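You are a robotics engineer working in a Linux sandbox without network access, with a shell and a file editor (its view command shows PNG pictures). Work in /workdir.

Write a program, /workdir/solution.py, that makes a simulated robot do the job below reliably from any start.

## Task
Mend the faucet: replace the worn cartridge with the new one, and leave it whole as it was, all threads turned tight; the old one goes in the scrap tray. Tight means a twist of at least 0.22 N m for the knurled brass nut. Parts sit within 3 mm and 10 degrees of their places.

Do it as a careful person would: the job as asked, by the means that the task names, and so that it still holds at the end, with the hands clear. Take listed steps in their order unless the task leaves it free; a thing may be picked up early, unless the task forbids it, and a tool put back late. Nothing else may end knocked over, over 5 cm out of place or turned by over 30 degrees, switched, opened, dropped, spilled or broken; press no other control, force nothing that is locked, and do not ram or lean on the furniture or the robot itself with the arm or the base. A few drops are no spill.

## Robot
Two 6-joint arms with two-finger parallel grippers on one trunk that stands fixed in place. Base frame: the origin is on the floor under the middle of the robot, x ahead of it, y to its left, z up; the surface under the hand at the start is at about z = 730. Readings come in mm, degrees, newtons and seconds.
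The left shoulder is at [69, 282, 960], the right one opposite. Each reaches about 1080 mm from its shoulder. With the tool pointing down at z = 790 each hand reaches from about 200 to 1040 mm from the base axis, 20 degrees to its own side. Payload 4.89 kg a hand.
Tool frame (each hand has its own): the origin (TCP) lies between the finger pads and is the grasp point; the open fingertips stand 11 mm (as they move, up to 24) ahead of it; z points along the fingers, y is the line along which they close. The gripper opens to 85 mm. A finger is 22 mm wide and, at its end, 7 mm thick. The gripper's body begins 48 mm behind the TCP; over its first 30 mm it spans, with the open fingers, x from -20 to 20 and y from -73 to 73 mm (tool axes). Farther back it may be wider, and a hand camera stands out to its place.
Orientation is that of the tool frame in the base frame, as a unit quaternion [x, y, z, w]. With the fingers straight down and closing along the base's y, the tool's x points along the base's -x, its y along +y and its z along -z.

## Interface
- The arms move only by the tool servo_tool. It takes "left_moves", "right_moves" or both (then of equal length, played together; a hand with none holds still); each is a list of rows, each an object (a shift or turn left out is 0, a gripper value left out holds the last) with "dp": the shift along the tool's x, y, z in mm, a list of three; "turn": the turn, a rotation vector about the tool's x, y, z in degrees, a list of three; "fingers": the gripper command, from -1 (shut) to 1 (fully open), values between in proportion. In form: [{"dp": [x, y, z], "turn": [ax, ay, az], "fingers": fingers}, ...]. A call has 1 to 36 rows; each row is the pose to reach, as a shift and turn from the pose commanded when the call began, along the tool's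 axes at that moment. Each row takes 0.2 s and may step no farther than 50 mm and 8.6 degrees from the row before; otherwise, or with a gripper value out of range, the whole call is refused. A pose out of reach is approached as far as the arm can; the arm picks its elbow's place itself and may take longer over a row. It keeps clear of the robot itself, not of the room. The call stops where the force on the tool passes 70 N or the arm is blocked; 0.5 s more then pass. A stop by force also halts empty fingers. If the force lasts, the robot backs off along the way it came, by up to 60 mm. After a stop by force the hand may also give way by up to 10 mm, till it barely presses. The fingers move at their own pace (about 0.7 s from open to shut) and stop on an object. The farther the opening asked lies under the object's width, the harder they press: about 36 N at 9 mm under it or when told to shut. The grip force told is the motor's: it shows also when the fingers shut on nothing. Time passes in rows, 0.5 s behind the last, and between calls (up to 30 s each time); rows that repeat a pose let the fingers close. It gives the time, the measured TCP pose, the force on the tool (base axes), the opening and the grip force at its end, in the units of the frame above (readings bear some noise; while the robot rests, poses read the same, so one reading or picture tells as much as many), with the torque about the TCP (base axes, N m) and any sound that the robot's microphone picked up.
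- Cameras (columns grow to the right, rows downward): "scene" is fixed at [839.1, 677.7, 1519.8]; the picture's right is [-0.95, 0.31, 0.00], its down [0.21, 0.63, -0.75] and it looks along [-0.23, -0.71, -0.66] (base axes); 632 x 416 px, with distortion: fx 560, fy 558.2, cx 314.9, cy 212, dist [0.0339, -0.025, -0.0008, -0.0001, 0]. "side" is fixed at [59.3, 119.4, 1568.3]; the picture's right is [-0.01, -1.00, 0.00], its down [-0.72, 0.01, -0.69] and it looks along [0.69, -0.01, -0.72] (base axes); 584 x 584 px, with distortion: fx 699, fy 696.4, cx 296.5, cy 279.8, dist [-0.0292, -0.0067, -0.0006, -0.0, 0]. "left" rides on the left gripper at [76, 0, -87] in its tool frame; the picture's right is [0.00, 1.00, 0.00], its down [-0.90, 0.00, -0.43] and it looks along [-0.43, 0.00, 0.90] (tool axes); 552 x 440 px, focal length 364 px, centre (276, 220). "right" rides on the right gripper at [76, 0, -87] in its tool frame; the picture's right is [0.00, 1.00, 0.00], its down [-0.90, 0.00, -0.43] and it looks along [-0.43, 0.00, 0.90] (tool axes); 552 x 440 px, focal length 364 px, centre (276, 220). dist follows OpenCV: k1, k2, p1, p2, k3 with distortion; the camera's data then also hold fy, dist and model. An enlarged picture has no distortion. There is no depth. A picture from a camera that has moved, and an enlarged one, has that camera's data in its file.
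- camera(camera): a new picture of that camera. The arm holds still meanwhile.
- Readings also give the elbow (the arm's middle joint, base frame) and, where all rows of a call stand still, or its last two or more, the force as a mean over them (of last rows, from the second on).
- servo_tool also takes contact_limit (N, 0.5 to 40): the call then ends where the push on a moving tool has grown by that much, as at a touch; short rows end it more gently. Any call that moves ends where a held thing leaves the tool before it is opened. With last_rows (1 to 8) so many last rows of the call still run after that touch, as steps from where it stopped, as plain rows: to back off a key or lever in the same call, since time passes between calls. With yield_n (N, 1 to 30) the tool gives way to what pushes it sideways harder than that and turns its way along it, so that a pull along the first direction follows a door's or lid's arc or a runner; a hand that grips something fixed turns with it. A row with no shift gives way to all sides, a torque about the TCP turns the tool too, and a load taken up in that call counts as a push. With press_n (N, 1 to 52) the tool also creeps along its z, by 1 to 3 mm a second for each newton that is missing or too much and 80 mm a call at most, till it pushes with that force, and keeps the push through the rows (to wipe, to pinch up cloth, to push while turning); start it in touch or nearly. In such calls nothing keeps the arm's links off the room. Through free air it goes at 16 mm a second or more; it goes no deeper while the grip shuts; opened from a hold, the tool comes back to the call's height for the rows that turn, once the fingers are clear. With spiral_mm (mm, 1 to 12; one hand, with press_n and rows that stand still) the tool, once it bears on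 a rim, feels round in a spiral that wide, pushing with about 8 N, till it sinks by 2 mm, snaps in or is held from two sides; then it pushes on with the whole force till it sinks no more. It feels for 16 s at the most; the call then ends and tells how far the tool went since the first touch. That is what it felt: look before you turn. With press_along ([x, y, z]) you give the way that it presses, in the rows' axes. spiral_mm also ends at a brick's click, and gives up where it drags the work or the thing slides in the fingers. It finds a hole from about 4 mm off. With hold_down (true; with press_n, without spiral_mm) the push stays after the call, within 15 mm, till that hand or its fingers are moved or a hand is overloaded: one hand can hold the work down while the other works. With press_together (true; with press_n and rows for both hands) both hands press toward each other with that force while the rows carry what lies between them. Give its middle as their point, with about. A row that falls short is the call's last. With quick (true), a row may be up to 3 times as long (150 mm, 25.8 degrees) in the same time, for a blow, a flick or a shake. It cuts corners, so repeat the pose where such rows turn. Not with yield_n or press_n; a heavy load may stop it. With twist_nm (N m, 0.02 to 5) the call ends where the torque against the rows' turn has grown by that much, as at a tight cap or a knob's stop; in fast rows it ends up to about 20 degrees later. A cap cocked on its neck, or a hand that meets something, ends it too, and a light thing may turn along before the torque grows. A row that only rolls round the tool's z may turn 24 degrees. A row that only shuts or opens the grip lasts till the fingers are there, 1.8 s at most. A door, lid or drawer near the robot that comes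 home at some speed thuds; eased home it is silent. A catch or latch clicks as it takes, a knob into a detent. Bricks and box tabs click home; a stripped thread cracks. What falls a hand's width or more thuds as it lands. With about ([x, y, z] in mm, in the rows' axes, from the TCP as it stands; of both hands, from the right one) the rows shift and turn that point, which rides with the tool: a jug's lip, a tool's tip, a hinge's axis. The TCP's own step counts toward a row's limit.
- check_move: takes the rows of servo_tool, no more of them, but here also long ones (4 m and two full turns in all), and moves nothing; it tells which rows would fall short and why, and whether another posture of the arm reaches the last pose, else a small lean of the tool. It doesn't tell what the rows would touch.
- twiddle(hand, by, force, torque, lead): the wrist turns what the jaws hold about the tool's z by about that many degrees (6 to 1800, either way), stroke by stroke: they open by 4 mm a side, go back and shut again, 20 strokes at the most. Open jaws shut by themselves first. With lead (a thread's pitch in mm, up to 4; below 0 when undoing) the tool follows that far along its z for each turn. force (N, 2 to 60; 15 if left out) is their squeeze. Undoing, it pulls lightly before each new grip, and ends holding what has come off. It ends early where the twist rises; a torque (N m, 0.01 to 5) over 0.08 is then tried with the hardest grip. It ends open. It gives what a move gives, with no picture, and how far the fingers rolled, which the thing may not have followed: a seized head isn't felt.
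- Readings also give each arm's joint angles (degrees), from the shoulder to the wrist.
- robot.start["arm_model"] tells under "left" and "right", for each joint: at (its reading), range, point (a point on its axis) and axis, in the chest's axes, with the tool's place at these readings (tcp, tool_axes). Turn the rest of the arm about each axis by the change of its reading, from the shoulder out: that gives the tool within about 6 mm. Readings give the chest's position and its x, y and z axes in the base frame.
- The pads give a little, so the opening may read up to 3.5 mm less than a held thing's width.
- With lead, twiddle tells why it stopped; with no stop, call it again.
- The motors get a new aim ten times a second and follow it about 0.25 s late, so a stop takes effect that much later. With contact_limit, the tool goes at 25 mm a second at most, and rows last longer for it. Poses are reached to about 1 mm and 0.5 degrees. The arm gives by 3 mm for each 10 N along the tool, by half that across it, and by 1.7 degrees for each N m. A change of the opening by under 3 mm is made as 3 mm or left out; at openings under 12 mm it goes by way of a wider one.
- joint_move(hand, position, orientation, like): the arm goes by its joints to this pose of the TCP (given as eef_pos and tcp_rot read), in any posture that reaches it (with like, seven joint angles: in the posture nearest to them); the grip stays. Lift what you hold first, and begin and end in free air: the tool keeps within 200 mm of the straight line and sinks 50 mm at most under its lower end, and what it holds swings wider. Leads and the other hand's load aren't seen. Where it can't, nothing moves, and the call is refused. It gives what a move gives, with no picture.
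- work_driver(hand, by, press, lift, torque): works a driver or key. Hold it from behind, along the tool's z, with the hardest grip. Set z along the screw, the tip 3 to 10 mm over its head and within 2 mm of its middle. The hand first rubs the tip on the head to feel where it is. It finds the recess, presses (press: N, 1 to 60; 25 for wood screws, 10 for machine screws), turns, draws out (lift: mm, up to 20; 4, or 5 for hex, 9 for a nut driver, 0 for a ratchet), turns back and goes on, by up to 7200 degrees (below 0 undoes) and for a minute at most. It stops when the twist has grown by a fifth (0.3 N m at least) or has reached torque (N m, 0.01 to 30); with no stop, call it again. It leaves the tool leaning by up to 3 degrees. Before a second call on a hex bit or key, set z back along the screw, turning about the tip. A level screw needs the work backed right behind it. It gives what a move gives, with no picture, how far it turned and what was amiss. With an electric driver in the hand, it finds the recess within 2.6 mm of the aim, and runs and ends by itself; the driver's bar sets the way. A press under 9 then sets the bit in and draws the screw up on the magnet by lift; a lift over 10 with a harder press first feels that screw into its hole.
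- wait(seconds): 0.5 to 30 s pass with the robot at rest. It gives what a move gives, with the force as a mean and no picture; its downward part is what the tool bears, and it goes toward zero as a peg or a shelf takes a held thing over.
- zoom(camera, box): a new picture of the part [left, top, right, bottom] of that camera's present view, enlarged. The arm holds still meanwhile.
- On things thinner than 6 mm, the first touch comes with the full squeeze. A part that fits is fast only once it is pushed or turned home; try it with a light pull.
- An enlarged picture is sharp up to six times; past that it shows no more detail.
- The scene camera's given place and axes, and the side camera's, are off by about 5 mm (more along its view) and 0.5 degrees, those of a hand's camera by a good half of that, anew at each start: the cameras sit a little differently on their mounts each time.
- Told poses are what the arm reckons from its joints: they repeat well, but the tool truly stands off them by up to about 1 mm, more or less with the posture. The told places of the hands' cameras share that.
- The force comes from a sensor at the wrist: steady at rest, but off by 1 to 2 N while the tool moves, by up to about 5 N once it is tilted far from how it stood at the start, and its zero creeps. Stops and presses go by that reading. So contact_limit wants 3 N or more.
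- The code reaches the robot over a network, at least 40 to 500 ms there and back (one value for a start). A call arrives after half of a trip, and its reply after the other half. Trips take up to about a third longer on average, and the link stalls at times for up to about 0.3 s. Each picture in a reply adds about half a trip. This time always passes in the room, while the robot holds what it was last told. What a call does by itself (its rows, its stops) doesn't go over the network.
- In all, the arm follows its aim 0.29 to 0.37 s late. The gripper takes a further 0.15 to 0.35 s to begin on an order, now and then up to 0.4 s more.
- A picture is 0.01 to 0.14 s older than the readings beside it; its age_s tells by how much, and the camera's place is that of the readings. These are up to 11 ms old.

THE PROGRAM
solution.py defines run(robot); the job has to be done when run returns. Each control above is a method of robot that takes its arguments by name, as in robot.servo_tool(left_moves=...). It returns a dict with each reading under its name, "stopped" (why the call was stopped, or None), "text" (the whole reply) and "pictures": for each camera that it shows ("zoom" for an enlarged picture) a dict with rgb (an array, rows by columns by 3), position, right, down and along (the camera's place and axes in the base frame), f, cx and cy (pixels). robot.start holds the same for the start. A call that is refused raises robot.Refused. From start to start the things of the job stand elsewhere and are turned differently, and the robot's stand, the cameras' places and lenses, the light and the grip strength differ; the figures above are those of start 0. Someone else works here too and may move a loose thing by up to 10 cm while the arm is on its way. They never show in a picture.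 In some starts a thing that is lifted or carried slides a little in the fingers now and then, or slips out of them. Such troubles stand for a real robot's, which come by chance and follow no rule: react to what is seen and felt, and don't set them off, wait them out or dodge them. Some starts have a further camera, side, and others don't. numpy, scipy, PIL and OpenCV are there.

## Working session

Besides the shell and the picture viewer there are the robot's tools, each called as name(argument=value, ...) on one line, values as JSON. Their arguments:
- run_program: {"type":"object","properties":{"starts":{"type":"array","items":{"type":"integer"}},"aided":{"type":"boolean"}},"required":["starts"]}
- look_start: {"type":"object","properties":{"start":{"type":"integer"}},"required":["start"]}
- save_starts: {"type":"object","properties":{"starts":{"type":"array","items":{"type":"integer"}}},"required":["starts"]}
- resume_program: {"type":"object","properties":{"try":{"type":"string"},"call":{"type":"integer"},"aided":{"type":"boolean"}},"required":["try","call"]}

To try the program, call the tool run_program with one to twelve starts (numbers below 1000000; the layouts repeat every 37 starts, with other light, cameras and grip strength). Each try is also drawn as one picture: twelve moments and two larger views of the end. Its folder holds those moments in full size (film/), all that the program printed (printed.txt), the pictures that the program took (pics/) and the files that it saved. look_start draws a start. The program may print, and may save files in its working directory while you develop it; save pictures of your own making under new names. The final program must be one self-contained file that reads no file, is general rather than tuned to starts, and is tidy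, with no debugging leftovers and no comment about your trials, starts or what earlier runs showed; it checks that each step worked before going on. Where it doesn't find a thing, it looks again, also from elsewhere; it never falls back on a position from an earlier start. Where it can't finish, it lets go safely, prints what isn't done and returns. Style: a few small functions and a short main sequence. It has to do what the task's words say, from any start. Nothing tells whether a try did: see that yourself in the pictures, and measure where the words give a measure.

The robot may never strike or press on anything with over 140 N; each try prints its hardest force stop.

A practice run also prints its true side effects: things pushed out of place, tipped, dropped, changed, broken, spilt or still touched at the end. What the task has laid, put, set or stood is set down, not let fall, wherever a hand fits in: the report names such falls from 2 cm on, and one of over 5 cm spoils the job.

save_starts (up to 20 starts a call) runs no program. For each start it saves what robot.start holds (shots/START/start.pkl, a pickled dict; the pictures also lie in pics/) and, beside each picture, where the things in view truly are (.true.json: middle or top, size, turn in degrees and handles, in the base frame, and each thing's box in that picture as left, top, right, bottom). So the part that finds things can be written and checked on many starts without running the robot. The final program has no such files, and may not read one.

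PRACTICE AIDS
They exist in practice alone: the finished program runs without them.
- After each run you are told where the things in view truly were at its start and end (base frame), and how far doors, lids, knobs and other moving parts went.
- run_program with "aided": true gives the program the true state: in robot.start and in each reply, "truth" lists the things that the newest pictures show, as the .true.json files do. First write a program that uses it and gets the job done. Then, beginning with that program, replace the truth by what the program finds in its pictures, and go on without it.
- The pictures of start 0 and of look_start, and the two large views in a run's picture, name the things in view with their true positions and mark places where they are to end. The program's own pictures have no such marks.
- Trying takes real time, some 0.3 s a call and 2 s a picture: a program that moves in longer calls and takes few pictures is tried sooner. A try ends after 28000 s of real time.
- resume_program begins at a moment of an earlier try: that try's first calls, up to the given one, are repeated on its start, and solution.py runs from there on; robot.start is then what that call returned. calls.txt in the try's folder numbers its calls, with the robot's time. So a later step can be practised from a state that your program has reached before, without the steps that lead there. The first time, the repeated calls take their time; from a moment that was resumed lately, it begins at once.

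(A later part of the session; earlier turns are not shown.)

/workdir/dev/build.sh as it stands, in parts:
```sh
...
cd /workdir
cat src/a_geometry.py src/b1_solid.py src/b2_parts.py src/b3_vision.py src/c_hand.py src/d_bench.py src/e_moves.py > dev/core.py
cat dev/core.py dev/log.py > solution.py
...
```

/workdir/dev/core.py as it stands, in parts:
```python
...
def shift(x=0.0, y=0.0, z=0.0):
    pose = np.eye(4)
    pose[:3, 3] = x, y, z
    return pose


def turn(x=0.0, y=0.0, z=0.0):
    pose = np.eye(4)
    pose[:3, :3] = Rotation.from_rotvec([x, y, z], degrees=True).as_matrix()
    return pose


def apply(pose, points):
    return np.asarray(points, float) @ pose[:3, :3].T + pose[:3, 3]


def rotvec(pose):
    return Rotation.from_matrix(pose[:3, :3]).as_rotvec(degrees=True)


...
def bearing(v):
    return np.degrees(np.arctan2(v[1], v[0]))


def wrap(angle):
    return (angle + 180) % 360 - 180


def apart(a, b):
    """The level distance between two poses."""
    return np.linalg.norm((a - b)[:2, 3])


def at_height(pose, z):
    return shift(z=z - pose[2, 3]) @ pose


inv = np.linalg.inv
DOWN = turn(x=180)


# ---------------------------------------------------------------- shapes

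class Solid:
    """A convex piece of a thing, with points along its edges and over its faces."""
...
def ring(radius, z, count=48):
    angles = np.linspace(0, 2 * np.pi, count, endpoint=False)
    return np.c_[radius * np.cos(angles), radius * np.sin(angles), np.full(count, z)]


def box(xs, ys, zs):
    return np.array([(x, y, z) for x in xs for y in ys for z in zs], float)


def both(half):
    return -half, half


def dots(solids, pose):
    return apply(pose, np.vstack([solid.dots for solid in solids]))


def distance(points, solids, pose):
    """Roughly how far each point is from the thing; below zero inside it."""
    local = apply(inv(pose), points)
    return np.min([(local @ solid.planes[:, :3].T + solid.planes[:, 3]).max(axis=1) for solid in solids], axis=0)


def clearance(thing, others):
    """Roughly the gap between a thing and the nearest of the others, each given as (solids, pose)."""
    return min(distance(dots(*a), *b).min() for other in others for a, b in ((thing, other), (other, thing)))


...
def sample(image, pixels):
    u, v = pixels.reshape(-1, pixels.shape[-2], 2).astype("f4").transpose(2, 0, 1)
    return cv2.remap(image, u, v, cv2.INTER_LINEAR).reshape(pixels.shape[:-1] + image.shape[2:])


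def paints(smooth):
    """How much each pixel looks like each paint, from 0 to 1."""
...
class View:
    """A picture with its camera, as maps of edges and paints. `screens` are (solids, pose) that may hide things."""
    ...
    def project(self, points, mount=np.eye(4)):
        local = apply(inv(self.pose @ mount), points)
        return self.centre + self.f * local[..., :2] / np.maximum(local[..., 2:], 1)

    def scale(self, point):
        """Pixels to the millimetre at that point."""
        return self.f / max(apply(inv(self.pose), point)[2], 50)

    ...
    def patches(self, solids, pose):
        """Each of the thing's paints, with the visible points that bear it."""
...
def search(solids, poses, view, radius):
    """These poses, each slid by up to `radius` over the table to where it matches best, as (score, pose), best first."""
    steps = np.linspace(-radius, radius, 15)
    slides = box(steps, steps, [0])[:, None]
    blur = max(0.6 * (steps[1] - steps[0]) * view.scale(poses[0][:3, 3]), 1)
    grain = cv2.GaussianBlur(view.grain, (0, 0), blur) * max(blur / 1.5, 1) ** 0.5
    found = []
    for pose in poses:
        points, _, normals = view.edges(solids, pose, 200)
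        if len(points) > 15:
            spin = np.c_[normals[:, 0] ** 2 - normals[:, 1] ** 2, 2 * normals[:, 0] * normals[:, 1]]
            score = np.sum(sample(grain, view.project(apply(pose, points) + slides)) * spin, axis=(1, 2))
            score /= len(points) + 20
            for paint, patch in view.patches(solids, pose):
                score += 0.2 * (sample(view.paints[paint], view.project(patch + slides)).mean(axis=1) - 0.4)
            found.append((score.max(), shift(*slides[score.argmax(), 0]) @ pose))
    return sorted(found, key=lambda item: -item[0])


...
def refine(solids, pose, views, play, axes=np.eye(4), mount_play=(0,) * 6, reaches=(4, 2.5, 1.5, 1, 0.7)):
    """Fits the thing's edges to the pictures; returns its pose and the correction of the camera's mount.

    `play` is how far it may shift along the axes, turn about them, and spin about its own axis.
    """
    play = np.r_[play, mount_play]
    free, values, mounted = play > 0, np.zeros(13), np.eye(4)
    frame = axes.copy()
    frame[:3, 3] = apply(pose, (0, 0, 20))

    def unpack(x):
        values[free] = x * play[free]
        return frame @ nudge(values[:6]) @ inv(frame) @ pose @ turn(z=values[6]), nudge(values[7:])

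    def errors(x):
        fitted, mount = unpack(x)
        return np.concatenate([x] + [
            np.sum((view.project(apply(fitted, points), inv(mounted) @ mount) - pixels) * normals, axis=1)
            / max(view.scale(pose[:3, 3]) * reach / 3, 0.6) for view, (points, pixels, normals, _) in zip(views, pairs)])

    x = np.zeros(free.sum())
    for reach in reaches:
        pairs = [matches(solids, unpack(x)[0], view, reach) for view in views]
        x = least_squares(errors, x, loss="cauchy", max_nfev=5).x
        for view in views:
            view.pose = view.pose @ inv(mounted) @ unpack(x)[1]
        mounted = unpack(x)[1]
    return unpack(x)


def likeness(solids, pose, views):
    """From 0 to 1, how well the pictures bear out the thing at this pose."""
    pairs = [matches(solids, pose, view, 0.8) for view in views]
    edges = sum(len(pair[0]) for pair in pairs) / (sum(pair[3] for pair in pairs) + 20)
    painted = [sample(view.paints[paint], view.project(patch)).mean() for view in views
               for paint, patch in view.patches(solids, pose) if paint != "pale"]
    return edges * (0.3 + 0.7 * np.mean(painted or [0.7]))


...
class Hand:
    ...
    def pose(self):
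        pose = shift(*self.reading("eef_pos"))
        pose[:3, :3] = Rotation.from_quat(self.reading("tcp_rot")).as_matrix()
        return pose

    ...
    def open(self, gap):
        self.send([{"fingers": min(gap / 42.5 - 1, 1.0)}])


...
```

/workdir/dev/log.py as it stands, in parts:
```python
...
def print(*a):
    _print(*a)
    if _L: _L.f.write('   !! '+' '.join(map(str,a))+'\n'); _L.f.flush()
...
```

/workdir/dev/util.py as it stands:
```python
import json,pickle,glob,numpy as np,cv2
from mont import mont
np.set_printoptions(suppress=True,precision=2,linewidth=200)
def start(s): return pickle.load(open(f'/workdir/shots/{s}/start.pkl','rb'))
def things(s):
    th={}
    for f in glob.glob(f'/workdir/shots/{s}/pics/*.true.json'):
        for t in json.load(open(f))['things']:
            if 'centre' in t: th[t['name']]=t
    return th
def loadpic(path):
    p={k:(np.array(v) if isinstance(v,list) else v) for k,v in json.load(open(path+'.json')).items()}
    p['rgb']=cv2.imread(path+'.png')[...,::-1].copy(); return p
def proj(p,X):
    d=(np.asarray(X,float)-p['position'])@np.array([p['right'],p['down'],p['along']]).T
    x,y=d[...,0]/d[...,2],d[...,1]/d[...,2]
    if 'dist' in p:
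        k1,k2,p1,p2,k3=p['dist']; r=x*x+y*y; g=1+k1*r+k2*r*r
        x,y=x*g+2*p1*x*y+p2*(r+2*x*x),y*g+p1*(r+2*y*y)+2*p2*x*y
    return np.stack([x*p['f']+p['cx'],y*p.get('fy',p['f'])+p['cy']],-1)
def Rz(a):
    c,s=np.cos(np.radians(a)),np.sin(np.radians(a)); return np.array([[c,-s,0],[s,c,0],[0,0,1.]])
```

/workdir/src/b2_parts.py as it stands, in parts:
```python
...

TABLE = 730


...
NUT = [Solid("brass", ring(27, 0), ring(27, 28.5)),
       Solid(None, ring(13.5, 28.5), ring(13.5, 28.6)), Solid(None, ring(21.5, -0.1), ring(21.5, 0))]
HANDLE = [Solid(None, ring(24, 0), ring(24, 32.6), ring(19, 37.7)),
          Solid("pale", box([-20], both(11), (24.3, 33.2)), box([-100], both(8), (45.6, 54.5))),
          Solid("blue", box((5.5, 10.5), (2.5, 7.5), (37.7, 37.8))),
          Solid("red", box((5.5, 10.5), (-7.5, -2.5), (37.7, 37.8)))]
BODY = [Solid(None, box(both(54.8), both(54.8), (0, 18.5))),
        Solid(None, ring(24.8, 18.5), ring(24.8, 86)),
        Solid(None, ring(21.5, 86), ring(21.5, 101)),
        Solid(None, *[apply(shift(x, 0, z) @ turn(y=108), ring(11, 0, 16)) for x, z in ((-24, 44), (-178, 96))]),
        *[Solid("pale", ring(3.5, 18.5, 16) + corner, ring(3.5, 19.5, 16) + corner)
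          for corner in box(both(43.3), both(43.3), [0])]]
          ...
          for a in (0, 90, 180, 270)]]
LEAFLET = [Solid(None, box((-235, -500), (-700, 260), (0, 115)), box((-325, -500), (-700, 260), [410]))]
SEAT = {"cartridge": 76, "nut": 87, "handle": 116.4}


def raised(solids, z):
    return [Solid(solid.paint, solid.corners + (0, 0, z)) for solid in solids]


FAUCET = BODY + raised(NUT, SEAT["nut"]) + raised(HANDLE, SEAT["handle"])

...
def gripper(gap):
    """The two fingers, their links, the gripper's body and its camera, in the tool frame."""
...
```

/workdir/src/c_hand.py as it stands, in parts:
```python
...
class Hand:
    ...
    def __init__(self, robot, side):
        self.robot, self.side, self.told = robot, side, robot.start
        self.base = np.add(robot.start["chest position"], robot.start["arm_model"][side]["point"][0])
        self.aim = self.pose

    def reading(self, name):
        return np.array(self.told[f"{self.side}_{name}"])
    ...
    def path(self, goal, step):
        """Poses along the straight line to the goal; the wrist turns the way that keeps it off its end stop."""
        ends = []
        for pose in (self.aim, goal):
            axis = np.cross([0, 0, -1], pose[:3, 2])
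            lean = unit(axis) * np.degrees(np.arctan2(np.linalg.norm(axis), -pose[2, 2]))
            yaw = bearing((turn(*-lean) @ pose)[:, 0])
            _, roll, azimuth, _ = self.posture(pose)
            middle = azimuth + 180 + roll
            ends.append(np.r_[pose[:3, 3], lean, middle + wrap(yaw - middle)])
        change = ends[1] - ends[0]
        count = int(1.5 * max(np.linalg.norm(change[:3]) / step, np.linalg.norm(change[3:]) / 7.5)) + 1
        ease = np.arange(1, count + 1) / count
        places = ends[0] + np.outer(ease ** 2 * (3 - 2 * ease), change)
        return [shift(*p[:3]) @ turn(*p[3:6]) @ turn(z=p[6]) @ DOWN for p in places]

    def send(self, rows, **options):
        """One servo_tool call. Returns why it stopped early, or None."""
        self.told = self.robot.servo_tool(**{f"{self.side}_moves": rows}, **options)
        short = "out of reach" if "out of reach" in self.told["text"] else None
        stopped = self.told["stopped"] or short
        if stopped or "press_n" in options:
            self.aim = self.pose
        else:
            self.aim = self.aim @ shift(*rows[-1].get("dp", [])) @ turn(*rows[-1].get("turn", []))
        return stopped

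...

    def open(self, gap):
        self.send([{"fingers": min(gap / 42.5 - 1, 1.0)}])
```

```bash
cd /workdir && mkdir -p old && cp -r src old/src_v1 && python3 - <<'E'
import re
def sub(f,a,b,n=1):
    s=open(f).read(); assert s.count(a)>=1,(f,a); open(f,'w').write(s.replace(a,b) if n==0 else s.replace(a,b,n))
g='src/a_geometry.py'
sub(g,'''def wrap(angle):''','''def tilt(pose):
    return np.degrees(np.arccos(np.clip(pose[2, 2], -1, 1)))


def wrap(angle):''')
sub(g,'''def at_height(pose, z):
    return shift(z=z - pose[2, 3]) @ pose
''','''def at_height(pose, z):
    return shift(z=z - pose[2, 3]) @ pose


def best(scored):
    return max(scored, key=lambda item: item[0], default=(0, None))


def ranked(scored):
    return sorted(scored, key=lambda item: -item[0])
''')
s='src/b1_solid.py'
sub(s,'''    return min(distance(dots(*a), *b).min() for other in others for a, b in ((thing, other), (other, thing)))''',
'''    return min((distance(dots(*a), *b).min() for other in others for a, b in ((thing, other), (other, thing))),
               default=np.inf)''')
p='src/b2_parts.py'
sub(p,'''TABLE = 730
''','''TABLE, PLATE = 730, 18.5
CARTRIDGE_SEAT, NUT_SEAT, HANDLE_SEAT, HUB_HEIGHT = 76, 87, 116.4, 37.7
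''')
sub(p,'''LEAFLET = [Solid(None, box((-235, -500), (-700, 260), (0, 115)), box((-325, -500), (-700, 260), [410]))]
SEAT = {"cartridge": 76, "nut": 87, "handle": 116.4}
''','''KEEP_OUT = [Solid(None, box((-235, -500), (-700, 260), (0, 115))),
            Solid(None, box((-235, -500), both(260), [115]), box((-320, -500), both(260), [410])),
            Solid(None, box(both(235), (-280, -500), (0, 70)))]
''')
sub(p,'raised(NUT, SEAT["nut"]) + raised(HANDLE, SEAT["handle"])','raised(NUT, NUT_SEAT) + raised(HANDLE, HANDLE_SEAT)')
sub(p,'(0, 18.5))),','(0, PLATE))),'); sub(p,'ring(24.8, 18.5)','ring(24.8, PLATE)'); sub(p,'ring(3.5, 18.5, 16) + corner, ring(3.5, 19.5, 16)','ring(3.5, PLATE, 16) + corner, ring(3.5, PLATE + 1, 16)')
v='src/b3_vision.py'
sub(v,'''    steps = np.linspace(-radius, radius, 15)
    slides = box(steps, steps, [0])[:, None]
    blur = max(0.6 * (steps[1] - steps[0]) * view.scale(poses[0][:3, 3]), 1)
''','''    steps = np.arange(-radius, radius + 1, 4)
    slides = box(steps, steps, [0])[:, None]
    blur = max(2.2 * view.scale(poses[0][:3, 3]), 1)
''')
sub(v,'return sorted(found, key=lambda item: -item[0])','return ranked(found)')
sub(v,'''        fitted, mount = unpack(x)
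        return np.concatenate([x] + [
            np.sum((view.project(apply(fitted, points), inv(mounted) @ mount) - pixels) * normals, axis=1)
            / max(view.scale(pose[:3, 3]) * reach / 3, 0.6) for view, (points, pixels, normals, _) in zip(views, pairs)])
''','''        fitted, mount = unpack(x)
        misses = np.concatenate([
            np.sum((view.project(apply(fitted, points), inv(mounted) @ mount) - pixels) * normals, axis=1)
            / max(view.scale(pose[:3, 3]) * reach / 3, 0.6) for view, (points, pixels, normals, _) in zip(views, pairs)])
        return np.r_[x, np.sign(misses) * np.sqrt(np.log1p(misses ** 2))]
''')
sub(v,'least_squares(errors, x, loss="cauchy", max_nfev=5)','least_squares(errors, x, max_nfev=5)')
sub(v,'''    painted = [sample(view.paints[paint], view.project(patch)).mean() for view in views
               for paint, patch in view.patches(solids, pose) if paint != "pale"]
    return edges * (0.3 + 0.7 * np.mean(painted or [0.7]))''','''    painted = [sample(view.paints[paint], view.project(patch)).mean() for view in views
               for paint, patch in view.patches(solids, pose) if paint != "pale"]
    return edges * np.exp(np.mean(np.log(0.15 + 0.85 * np.array(painted or [0.7]))))''')
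E
cat > dev/tf.py <<'E'
# faucet measurement, replayed on saved pictures with disturbed first guesses
import sys,time,pickle,glob
from util import *
from core import *
CAM=np.eye(4); CAM[:3]=np.array([[0,1,0],[-0.9028,0,-0.43],[-0.43,0,0.9028],[76,0,-87]]).T
def load(run):
    log=pickle.load(open(f'../runs/{run}/log.pkl','rb')); fs=sorted(f for f in glob.glob(f'../runs/{run}/pics/*.png') if '/000_' not in f)
    assert len(fs)==len(log),(len(fs),len(log))
    for e,f in zip(log,fs): e['file']=f; e['pic']=dict(e['cam'],rgb=cv2.imread(f)[...,::-1].copy())
    return log
def mk(e,gap=85):
    v=View(e['pic']); v.screens=[(gripper(gap)[:4],v.pose@inv(CAM))]; return v
if __name__=='__main__':
  rng=np.random.default_rng(0)
  for run in sys.argv[1:]:
    L=[e for e in load(run) if 'measure_faucet' in e['stack']]
    n=[t for t in L[0]['truth'] if t['name'].startswith('knur')][0]; F=shift(*n['centre'][:2],730)@turn(z=n['yaw']-90); out=[]
    for k in range(4):
        G=shift(*rng.uniform(-15,15,2))@F@turn(z=rng.uniform(-10,10)); whole=mk(L[1]); vs=[mk(e) for e in L if e is not L[1]]; t0=time.time()
        P=best((likeness(FAUCET,p,[whole]),p) for p in [refine(FAUCET,p,[whole],(8,8,3,0,0,6,0))[0] for _,p in search(FAUCET,[G@turn(z=y) for y in range(-14,15,2)],whole,32)[:4]])[1]
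        e1=inv(F)@P
        P=refine(FAUCET,P,vs,(10,10,0,0,0,10,0),reaches=(8,6,4))[0]
        P,M=refine(FAUCET,P,vs,(10,10,0,0,0,10,0),mount_play=(4,4,4,.4,.4,.4),reaches=(6,4,2.5,1.5,1,.7)); e=inv(F)@P
        out.append(f"[{apart(e1,np.eye(4)):.0f} {bearing(e1[:,0]):.0f}] {likeness(FAUCET,P,vs):.2f} {e[0,3]:.1f},{e[1,3]:.1f},{bearing(e[:,0]):.1f}")
    print(run,*out,M[:3,3].round(1),rotvec(M).round(1),f'{time.time()-t0:.0f}s',flush=True)
E
cat src/a_geometry.py src/b1_solid.py src/b2_parts.py src/b3_vision.py > dev/core.py; cd dev; (python3 tf.py 013_start{1,2,3,4,5,6,7} > o1.txt & python3 tf.py 013_start{8,9,10,11,13} 012_start{0,12} > o2.txt; wait; cat o1.txt o2.txt)
```

```text
013_start1 [3 0] 0.70 0.4,-0.5,-0.0 [3 0] 0.70 0.4,-0.5,-0.0 [3 0] 0.70 0.4,-0.5,-0.0 [3 0] 0.70 0.4,-0.5,-0.0 [ 0.9 -0.4  0.3] [-0.4  0.3 -0.1] 1s
013_start2 [3 -0] 0.71 -0.0,-0.2,0.2 [3 -0] 0.71 -0.0,-0.2,0.2 [3 -0] 0.71 -0.0,-0.2,0.2 [3 -0] 0.71 -0.0,-0.2,0.2 [0.3 2.9 0.9] [ 0.1  0.1 -0.2] 1s
013_start3 [1 -0] 0.81 0.8,-0.7,0.0 [1 -0] 0.81 0.8,-0.7,0.0 [1 -0] 0.81 0.8,-0.7,0.0 [1 -0] 0.81 0.8,-0.7,0.0 [-0.3 -0.8 -0.9] [ 0.1  0.  -0. ] 1s
013_start4 [5 0] 0.15 0.2,-3.8,0.8 [5 0] 0.15 0.1,-3.8,0.7 [5 0] 0.15 0.2,-3.9,0.7 [5 0] 0.15 0.3,-4.0,0.8 [-0.3  1.2  0.3] [ 0.1 -0.1 -0.6] 1s
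013_start5 [1 0] 0.82 -1.5,0.3,-0.2 [1 -0] 0.82 -1.5,0.3,-0.2 [1 0] 0.82 -1.5,0.3,-0.2 [1 0] 0.81 -1.5,0.3,-0.2 [-0.2  0.7  0.6] [-0.2  0.2  0. ] 1s
013_start6 [5 -0] 0.23 -0.7,-0.9,2.6 [5 -0] 0.24 -0.7,-0.7,2.8 [5 -0] 0.23 -0.6,-0.8,2.9 [5 -0] 0.22 -0.7,-0.7,3.1 [-3.9  0.3 -2.8] [-0.3  1.3 -2.9] 1s
013_start7 [2 -0] 0.81 -0.5,1.2,0.3 [2 -0] 0.80 -0.5,1.2,0.2 [2 -0] 0.80 -0.5,1.2,0.3 [2 -0] 0.80 -0.5,1.2,0.3 [-0.5 -0.3 -0.3] [-0.  -0.2 -0.5] 1s
013_start8 [2 0] 0.74 -0.3,-0.5,-0.4 [2 0] 0.74 -0.3,-0.5,-0.3 [2 0] 0.74 -0.3,-0.5,-0.3 [2 0] 0.74 -0.3,-0.5,-0.3 [2.  0.  0.9] [ 0.3 -0.1  0.3] 1s
013_start9 [4 0] 0.79 0.4,1.4,0.3 [4 0] 0.79 0.4,1.4,0.3 [4 0] 0.79 0.4,1.4,0.3 [4 0] 0.79 0.4,1.4,0.3 [ 0.2 -2.5 -1.6] [-0.1  0.1 -0.3] 1s
013_start10 [2 0] 0.75 0.3,-0.8,0.3 [2 0] 0.75 0.3,-0.8,0.3 [2 0] 0.75 0.3,-0.8,0.3 [2 0] 0.75 0.3,-0.8,0.3 [ 1.5 -2.5 -2.3] [-0.   0.2 -0.2] 1s
013_start11 [1 0] 0.80 0.8,-0.8,-0.1 [1 0] 0.80 0.8,-0.8,-0.1 [1 0] 0.80 0.8,-0.8,-0.1 [1 0] 0.80 0.8,-0.8,-0.1 [-0.8  0.7 -0.1] [ 0.1 -0.1  0.2] 1s
013_start13 [4 0] 0.36 -1.4,0.7,0.3 [4 -0] 0.38 -1.2,0.8,0.3 [4 -0] 0.37 -1.2,0.7,0.1 [4 -0] 0.40 -1.1,0.8,0.3 [-0.3  0.4 -0.2] [-0.5 -0.6 -0.1] 1s
012_start0 [4 0] 0.79 -0.8,-0.3,0.5 [4 0] 0.79 -0.8,-0.3,0.5 [4 0] 0.79 -0.8,-0.3,0.5 [4 0] 0.79 -0.8,-0.3,0.5 [-1.6  2.3 -0.1] [-0.2  0.3 -0.3] 1s
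012_start12 [5 -0] 0.76 -1.5,0.5,-0.3 [5 -0] 0.76 -1.5,0.5,-0.3 [5 -0] 0.76 -1.5,0.5,-0.3 [5 -0] 0.76 -1.5,0.5,-0.3 [-1.6 -0.3 -0.3] [ 0.3 -0.4  0.1] 1s
```

```bash
cd /workdir/dev && python3 - <<'E'
s=open('tf.py').read()
a=s.index("        P=best("); b=s.index("        out.append")
s=s[:a]+'''        singles=[best((likeness(FAUCET,p,[v]),p) for p in [refine(FAUCET,p,[v],(8,8,3,0,0,6,0))[0] for _,p in search(FAUCET,[G@turn(z=y) for y in range(-14,15,2)],v,28)[:3]]) for v in vs]
        tops=np.array([apply(p,(0,0,130)) for _,p in singles]); mid=np.r_[tops.mean(axis=0)[:2],860]
        M0=shift(*np.mean([(mid-t)@v.pose[:3,:3] for t,v in zip(tops,vs)],axis=0))
        for v in vs: v.pose=v.pose@M0
        P=at_height(shift(*mid),730)@turn(z=bearing(sum(p[:,0] for _,p in singles))); e1=inv(F)@P
        P,M=refine(FAUCET,P,vs,(10,10,0,0,0,10,0),mount_play=(4,4,4,.4,.4,.4)); M=M0@M; e=inv(F)@P
        if k==0: out.append(np.array([s for s,_ in singles]))
'''+s[b:]
open('tf.py','w').write(s)
E
(python3 tf.py 013_start{1,2,3,4,5,6,7} > o1.txt & python3 tf.py 013_start{8,9,10,11,13} 012_start{0,12} > o2.txt; wait; cat o1.txt o2.txt)
```

```text
013_start1 [0.67 0.6  0.46 0.79] [1 -0] 0.70 0.4,-0.5,-0.0 [1 -0] 0.70 0.4,-0.5,-0.0 [1 -0] 0.70 0.4,-0.5,-0.0 [1 -0] 0.70 0.4,-0.5,-0.0 [ 0.9 -0.6  0.8] [-0.4  0.3 -0.1] 1s
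013_start2 [0.68 0.75 0.61 0.62] [0 -0] 0.71 -0.0,-0.2,0.2 [0 -0] 0.71 -0.0,-0.2,0.2 [0 -0] 0.71 -0.0,-0.2,0.2 [0 -0] 0.71 -0.0,-0.2,0.2 [0.3 0.9 5.1] [ 0.1  0.1 -0.2] 1s
013_start3 [0.8  0.78 0.68 0.8 ] [1 -0] 0.82 0.8,-0.7,-0.0 [1 -0] 0.82 0.8,-0.7,-0.0 [1 -0] 0.82 0.8,-0.7,-0.0 [1 -0] 0.82 0.8,-0.7,-0.0 [-0.3  1.7 -6.2] [ 0.1  0.  -0. ] 1s
013_start4 [0.73 0.75 0.57 0.76] [2 0] 0.75 -1.9,0.1,0.3 [2 0] 0.75 -1.9,0.1,0.3 [1 1] 0.75 -1.9,0.1,0.3 [2 0] 0.75 -1.9,0.1,0.3 [-0.5  2.1  8. ] [-0.  -0.  -0.2] 1s
013_start5 [0.8  0.78 0.75 0.73] [2 -0] 0.82 -1.4,0.3,-0.2 [2 -0] 0.82 -1.4,0.3,-0.2 [2 0] 0.82 -1.4,0.3,-0.2 [2 -0] 0.82 -1.4,0.3,-0.2 [-0.1  1.2 -0.4] [-0.1  0.2  0.1] 1s
013_start6 [0.52 0.78 0.69 0.77] [2 1] 0.79 -1.5,0.4,-0.1 [2 -0] 0.79 -1.5,0.4,-0.1 [2 -0] 0.79 -1.5,0.4,-0.1 [2 -0] 0.79 -1.5,0.4,-0.1 [-0.8  5.9 -0.7] [ 0.1  0.3 -0. ] 1s
013_start7 [0.69 0.73 0.72 0.77] [1 -0] 0.80 -0.5,1.2,0.3 [1 -0] 0.81 -0.5,1.2,0.3 [1 -0] 0.80 -0.5,1.2,0.3 [1 -0] 0.81 -0.5,1.2,0.3 [-0.5 -0.2 -0.4] [-0.  -0.1 -0.5] 1s
013_start8 [0.65 0.7  0.65 0.71] [0 -0] 0.74 -0.3,-0.5,-0.3 [0 -0] 0.74 -0.3,-0.5,-0.4 [0 -0] 0.74 -0.3,-0.5,-0.3 [0 -0] 0.74 -0.3,-0.5,-0.4 [2.  0.1 0.8] [ 0.4 -0.1  0.3] 1s
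013_start9 [0.72 0.75 0.71 0.79] [1 0] 0.79 0.4,1.4,0.3 [1 0] 0.79 0.4,1.4,0.3 [1 0] 0.79 0.4,1.4,0.3 [1 0] 0.79 0.4,1.4,0.3 [ 0.2 -3.6  0.7] [-0.1  0.1 -0.3] 1s
013_start10 [0.75 0.7  0.6  0.78] [1 0] 0.75 0.3,-0.8,0.3 [1 0] 0.75 0.3,-0.8,0.3 [1 0] 0.75 0.3,-0.8,0.3 [1 0] 0.75 0.3,-0.8,0.3 [ 1.5 -1.9 -3.4] [-0.   0.2 -0.2] 1s
013_start11 [0.74 0.72 0.69 0.86] [1 0] 0.80 0.8,-0.8,-0.1 [1 0] 0.80 0.8,-0.8,-0.1 [1 0] 0.80 0.8,-0.8,-0.1 [1 0] 0.80 0.8,-0.7,-0.1 [-0.8  0.4  0.6] [ 0.1 -0.1  0.2] 1s
013_start13 [0.6  0.68 0.68 0.74] [1 0] 0.73 0.0,0.8,0.1 [1 0] 0.73 0.0,0.8,0.2 [1 0] 0.73 0.0,0.8,0.2 [1 0] 0.73 0.0,0.8,0.1 [-3.5  1.5  0.4] [-0.2  0.1  0. ] 1s
012_start0 [0.72 0.72 0.68 0.81] [1 0] 0.79 -0.8,-0.3,0.5 [1 0] 0.79 -0.8,-0.3,0.5 [1 0] 0.79 -0.8,-0.3,0.5 [1 0] 0.79 -0.8,-0.3,0.5 [-1.6  0.   4.8] [-0.2  0.3 -0.3] 1s
012_start12 [0.68 0.76 0.57 0.69] [2 -0] 0.76 -1.5,0.5,-0.3 [2 -0] 0.76 -1.5,0.5,-0.3 [2 -0] 0.76 -1.5,0.5,-0.3 [2 -0] 0.76 -1.5,0.5,-0.3 [-1.6  1.2 -3.4] [ 0.3 -0.4  0.1] 1s
```

```bash
cd /workdir && python3 - <<'E'
def sub(f,a,b,n=1):
    s=open(f).read(); assert s.count(a)>=1,(f,a); open(f,'w').write(s.replace(a,b,n))
h='src/c_hand.py'
sub(h,'''        self.aim = self.pose

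    def reading''','''        self.aim, self.opening, self.heard = self.pose, 85, ""

    def reading''')
sub(h,'''        count = int(1.5 * max(np.linalg.norm(change[:3]) / step, np.linalg.norm(change[3:]) / 7.5)) + 1''',
'''        count = int(1.5 * max(np.linalg.norm(change[:3]) / step, (np.linalg.norm(change[3:6]) + abs(change[6])) / 7.8)) + 1''')
sub(h,'''        short = "out of reach"''','''        self.heard += self.told["text"].partition("heard:")[2]
        short = "out of reach"''')
sub(h,'''    def open(self, gap):
        self.send([{"fingers": min(gap / 42.5 - 1, 1.0)}])
''','''    def shut(self, gap=0):
        self.send([{"fingers": gap / 42.5 - 1}])

    def open(self, gap=None):
        """Opens the fingers to this gap, or as far as they were opened last."""
        self.opening = min(gap or self.opening, 85)
        self.shut(self.opening)
''')
E
cat > src/d_bench.py <<'E'


# ---------------------------------------------------------------- the bench: what is known of it, and looking at it

TRAVEL = TABLE + 238
SURE = 0.5
ALL_ROUND = range(0, 360, 10)
Grip = namedtuple("Grip", "pose width pitch")


def above(tool, height=TRAVEL):
    """The tool drawn back along its fingers to the height at which it travels."""
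    return tool @ shift(z=(height - tool[2, 3]) / tool[2, 2])


def on_faucet(pose):
    return pose[2, 3] > TABLE + 60


def laid(solids, rotation):
    """The pose of a thing so turned that lies on the plane z = 0 with its main piece over the origin."""
    lowest = min(apply(rotation, solid.corners)[:, 2].min() for solid in solids[:2])
    return shift(*-apply(rotation, solids[0].corners.mean(axis=0))[:2], -lowest) @ rotation


def grips(frame, ahead, width, yaws, pitches):
    """Grips that pinch the frame's z axis at its origin, `ahead` of the TCP; at pitch 0 they come down that axis."""
    return [Grip(frame @ turn(z=yaw) @ turn(y=pitch) @ DOWN @ shift(z=-ahead), width, pitch)
            for pitch in pitches for yaw in yaws]


class Part:
    """A loose thing: its shape, the patch of paint that gives it away, how it may lie and how it may be held."""

    def __init__(self, name, solids, mark=None, seat=None, tumbles=(), holds=()):
        self.name, self.solids, self.mark, self.seat, self.holds = name, solids, mark, seat, holds
        self.rests = [np.eye(4)] + [laid(solids, rotation) for rotation in tumbles]
        self.size = 45 + np.ptp(dots(solids, np.eye(4)), axis=0).max()
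        self.pose = self.grip = None

    def middle(self, pose=None):
        return apply(self.pose if pose is None else pose, self.solids[0].corners.mean(axis=0))


def parts():
    square, on_side = range(0, 360, 90), [turn(y=90)]
    cartridge_holds = (grips(shift(z=62), 13, 9, square, [0]) + grips(shift(z=64), 16, 9, square, (10, -10, 20, -20))
                       + grips(shift(z=19), 14, 35, ALL_ROUND, (25, 45, 90, 135)))
    nut_holds = (grips(shift(z=14), 10, 54, ALL_ROUND, [0])
                 + grips(shift(z=14), 14, 54, ALL_ROUND, (25, 45, 90, 135, 180)))
    handle_holds = grips(shift(z=14), 8, 48, (0, 180), (0, 25, -25, 135, -135, 180))
    return (Part("scrap tray", TRAY, ("red", 12, 3000, 25000)),
            Part("new cartridge", NEW, ("blue", 25, 150, 2500), CARTRIDGE_SEAT, on_side, cartridge_holds),
            Part("worn cartridge", WORN, ("red", 25, 8, 250), CARTRIDGE_SEAT, on_side, cartridge_holds),
            Part("nut", NUT, ("brass", 20, 300, 5000), NUT_SEAT, on_side + [turn(y=180)], nut_holds),
            Part("handle", HANDLE, ("blue", 38, 8, 70), HANDLE_SEAT,
                 [turn(y=-31), turn(y=188), turn(y=-9) @ turn(x=90), turn(y=-9) @ turn(x=-90)], handle_holds))


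def polish(part, pose, views):
    """Fits the part to the pictures from this pose, and again from its best spin: (likeness, pose)."""
    play = (8, 8, 6, 5, 5, 10, 10) if len(views) > 1 else (8, 8, 3, 0, 0, 10, 0)
    pose = refine(part.solids, pose, views, play)[0]
    spun = [pose @ turn(z=spin) for spin in ALL_ROUND]
    pose = refine(part.solids, max(spun, key=lambda pose: likeness(part.solids, pose, views)), views, play)[0]
    return likeness(part.solids, pose, views), pose


def fit(part, points, views, radius=24, upright=False):
    """The best match to these pictures of the part resting near one of these points: (likeness, pose)."""
    result = 0, None
    for rests in (part.rests[:1], part.rests[1:]):
        if result[0] < SURE + 0.15 and not (upright and rests is not part.rests[:1] and result[1] is not None):
            pass
    return result
E
echo
```

```text
(no output)
```

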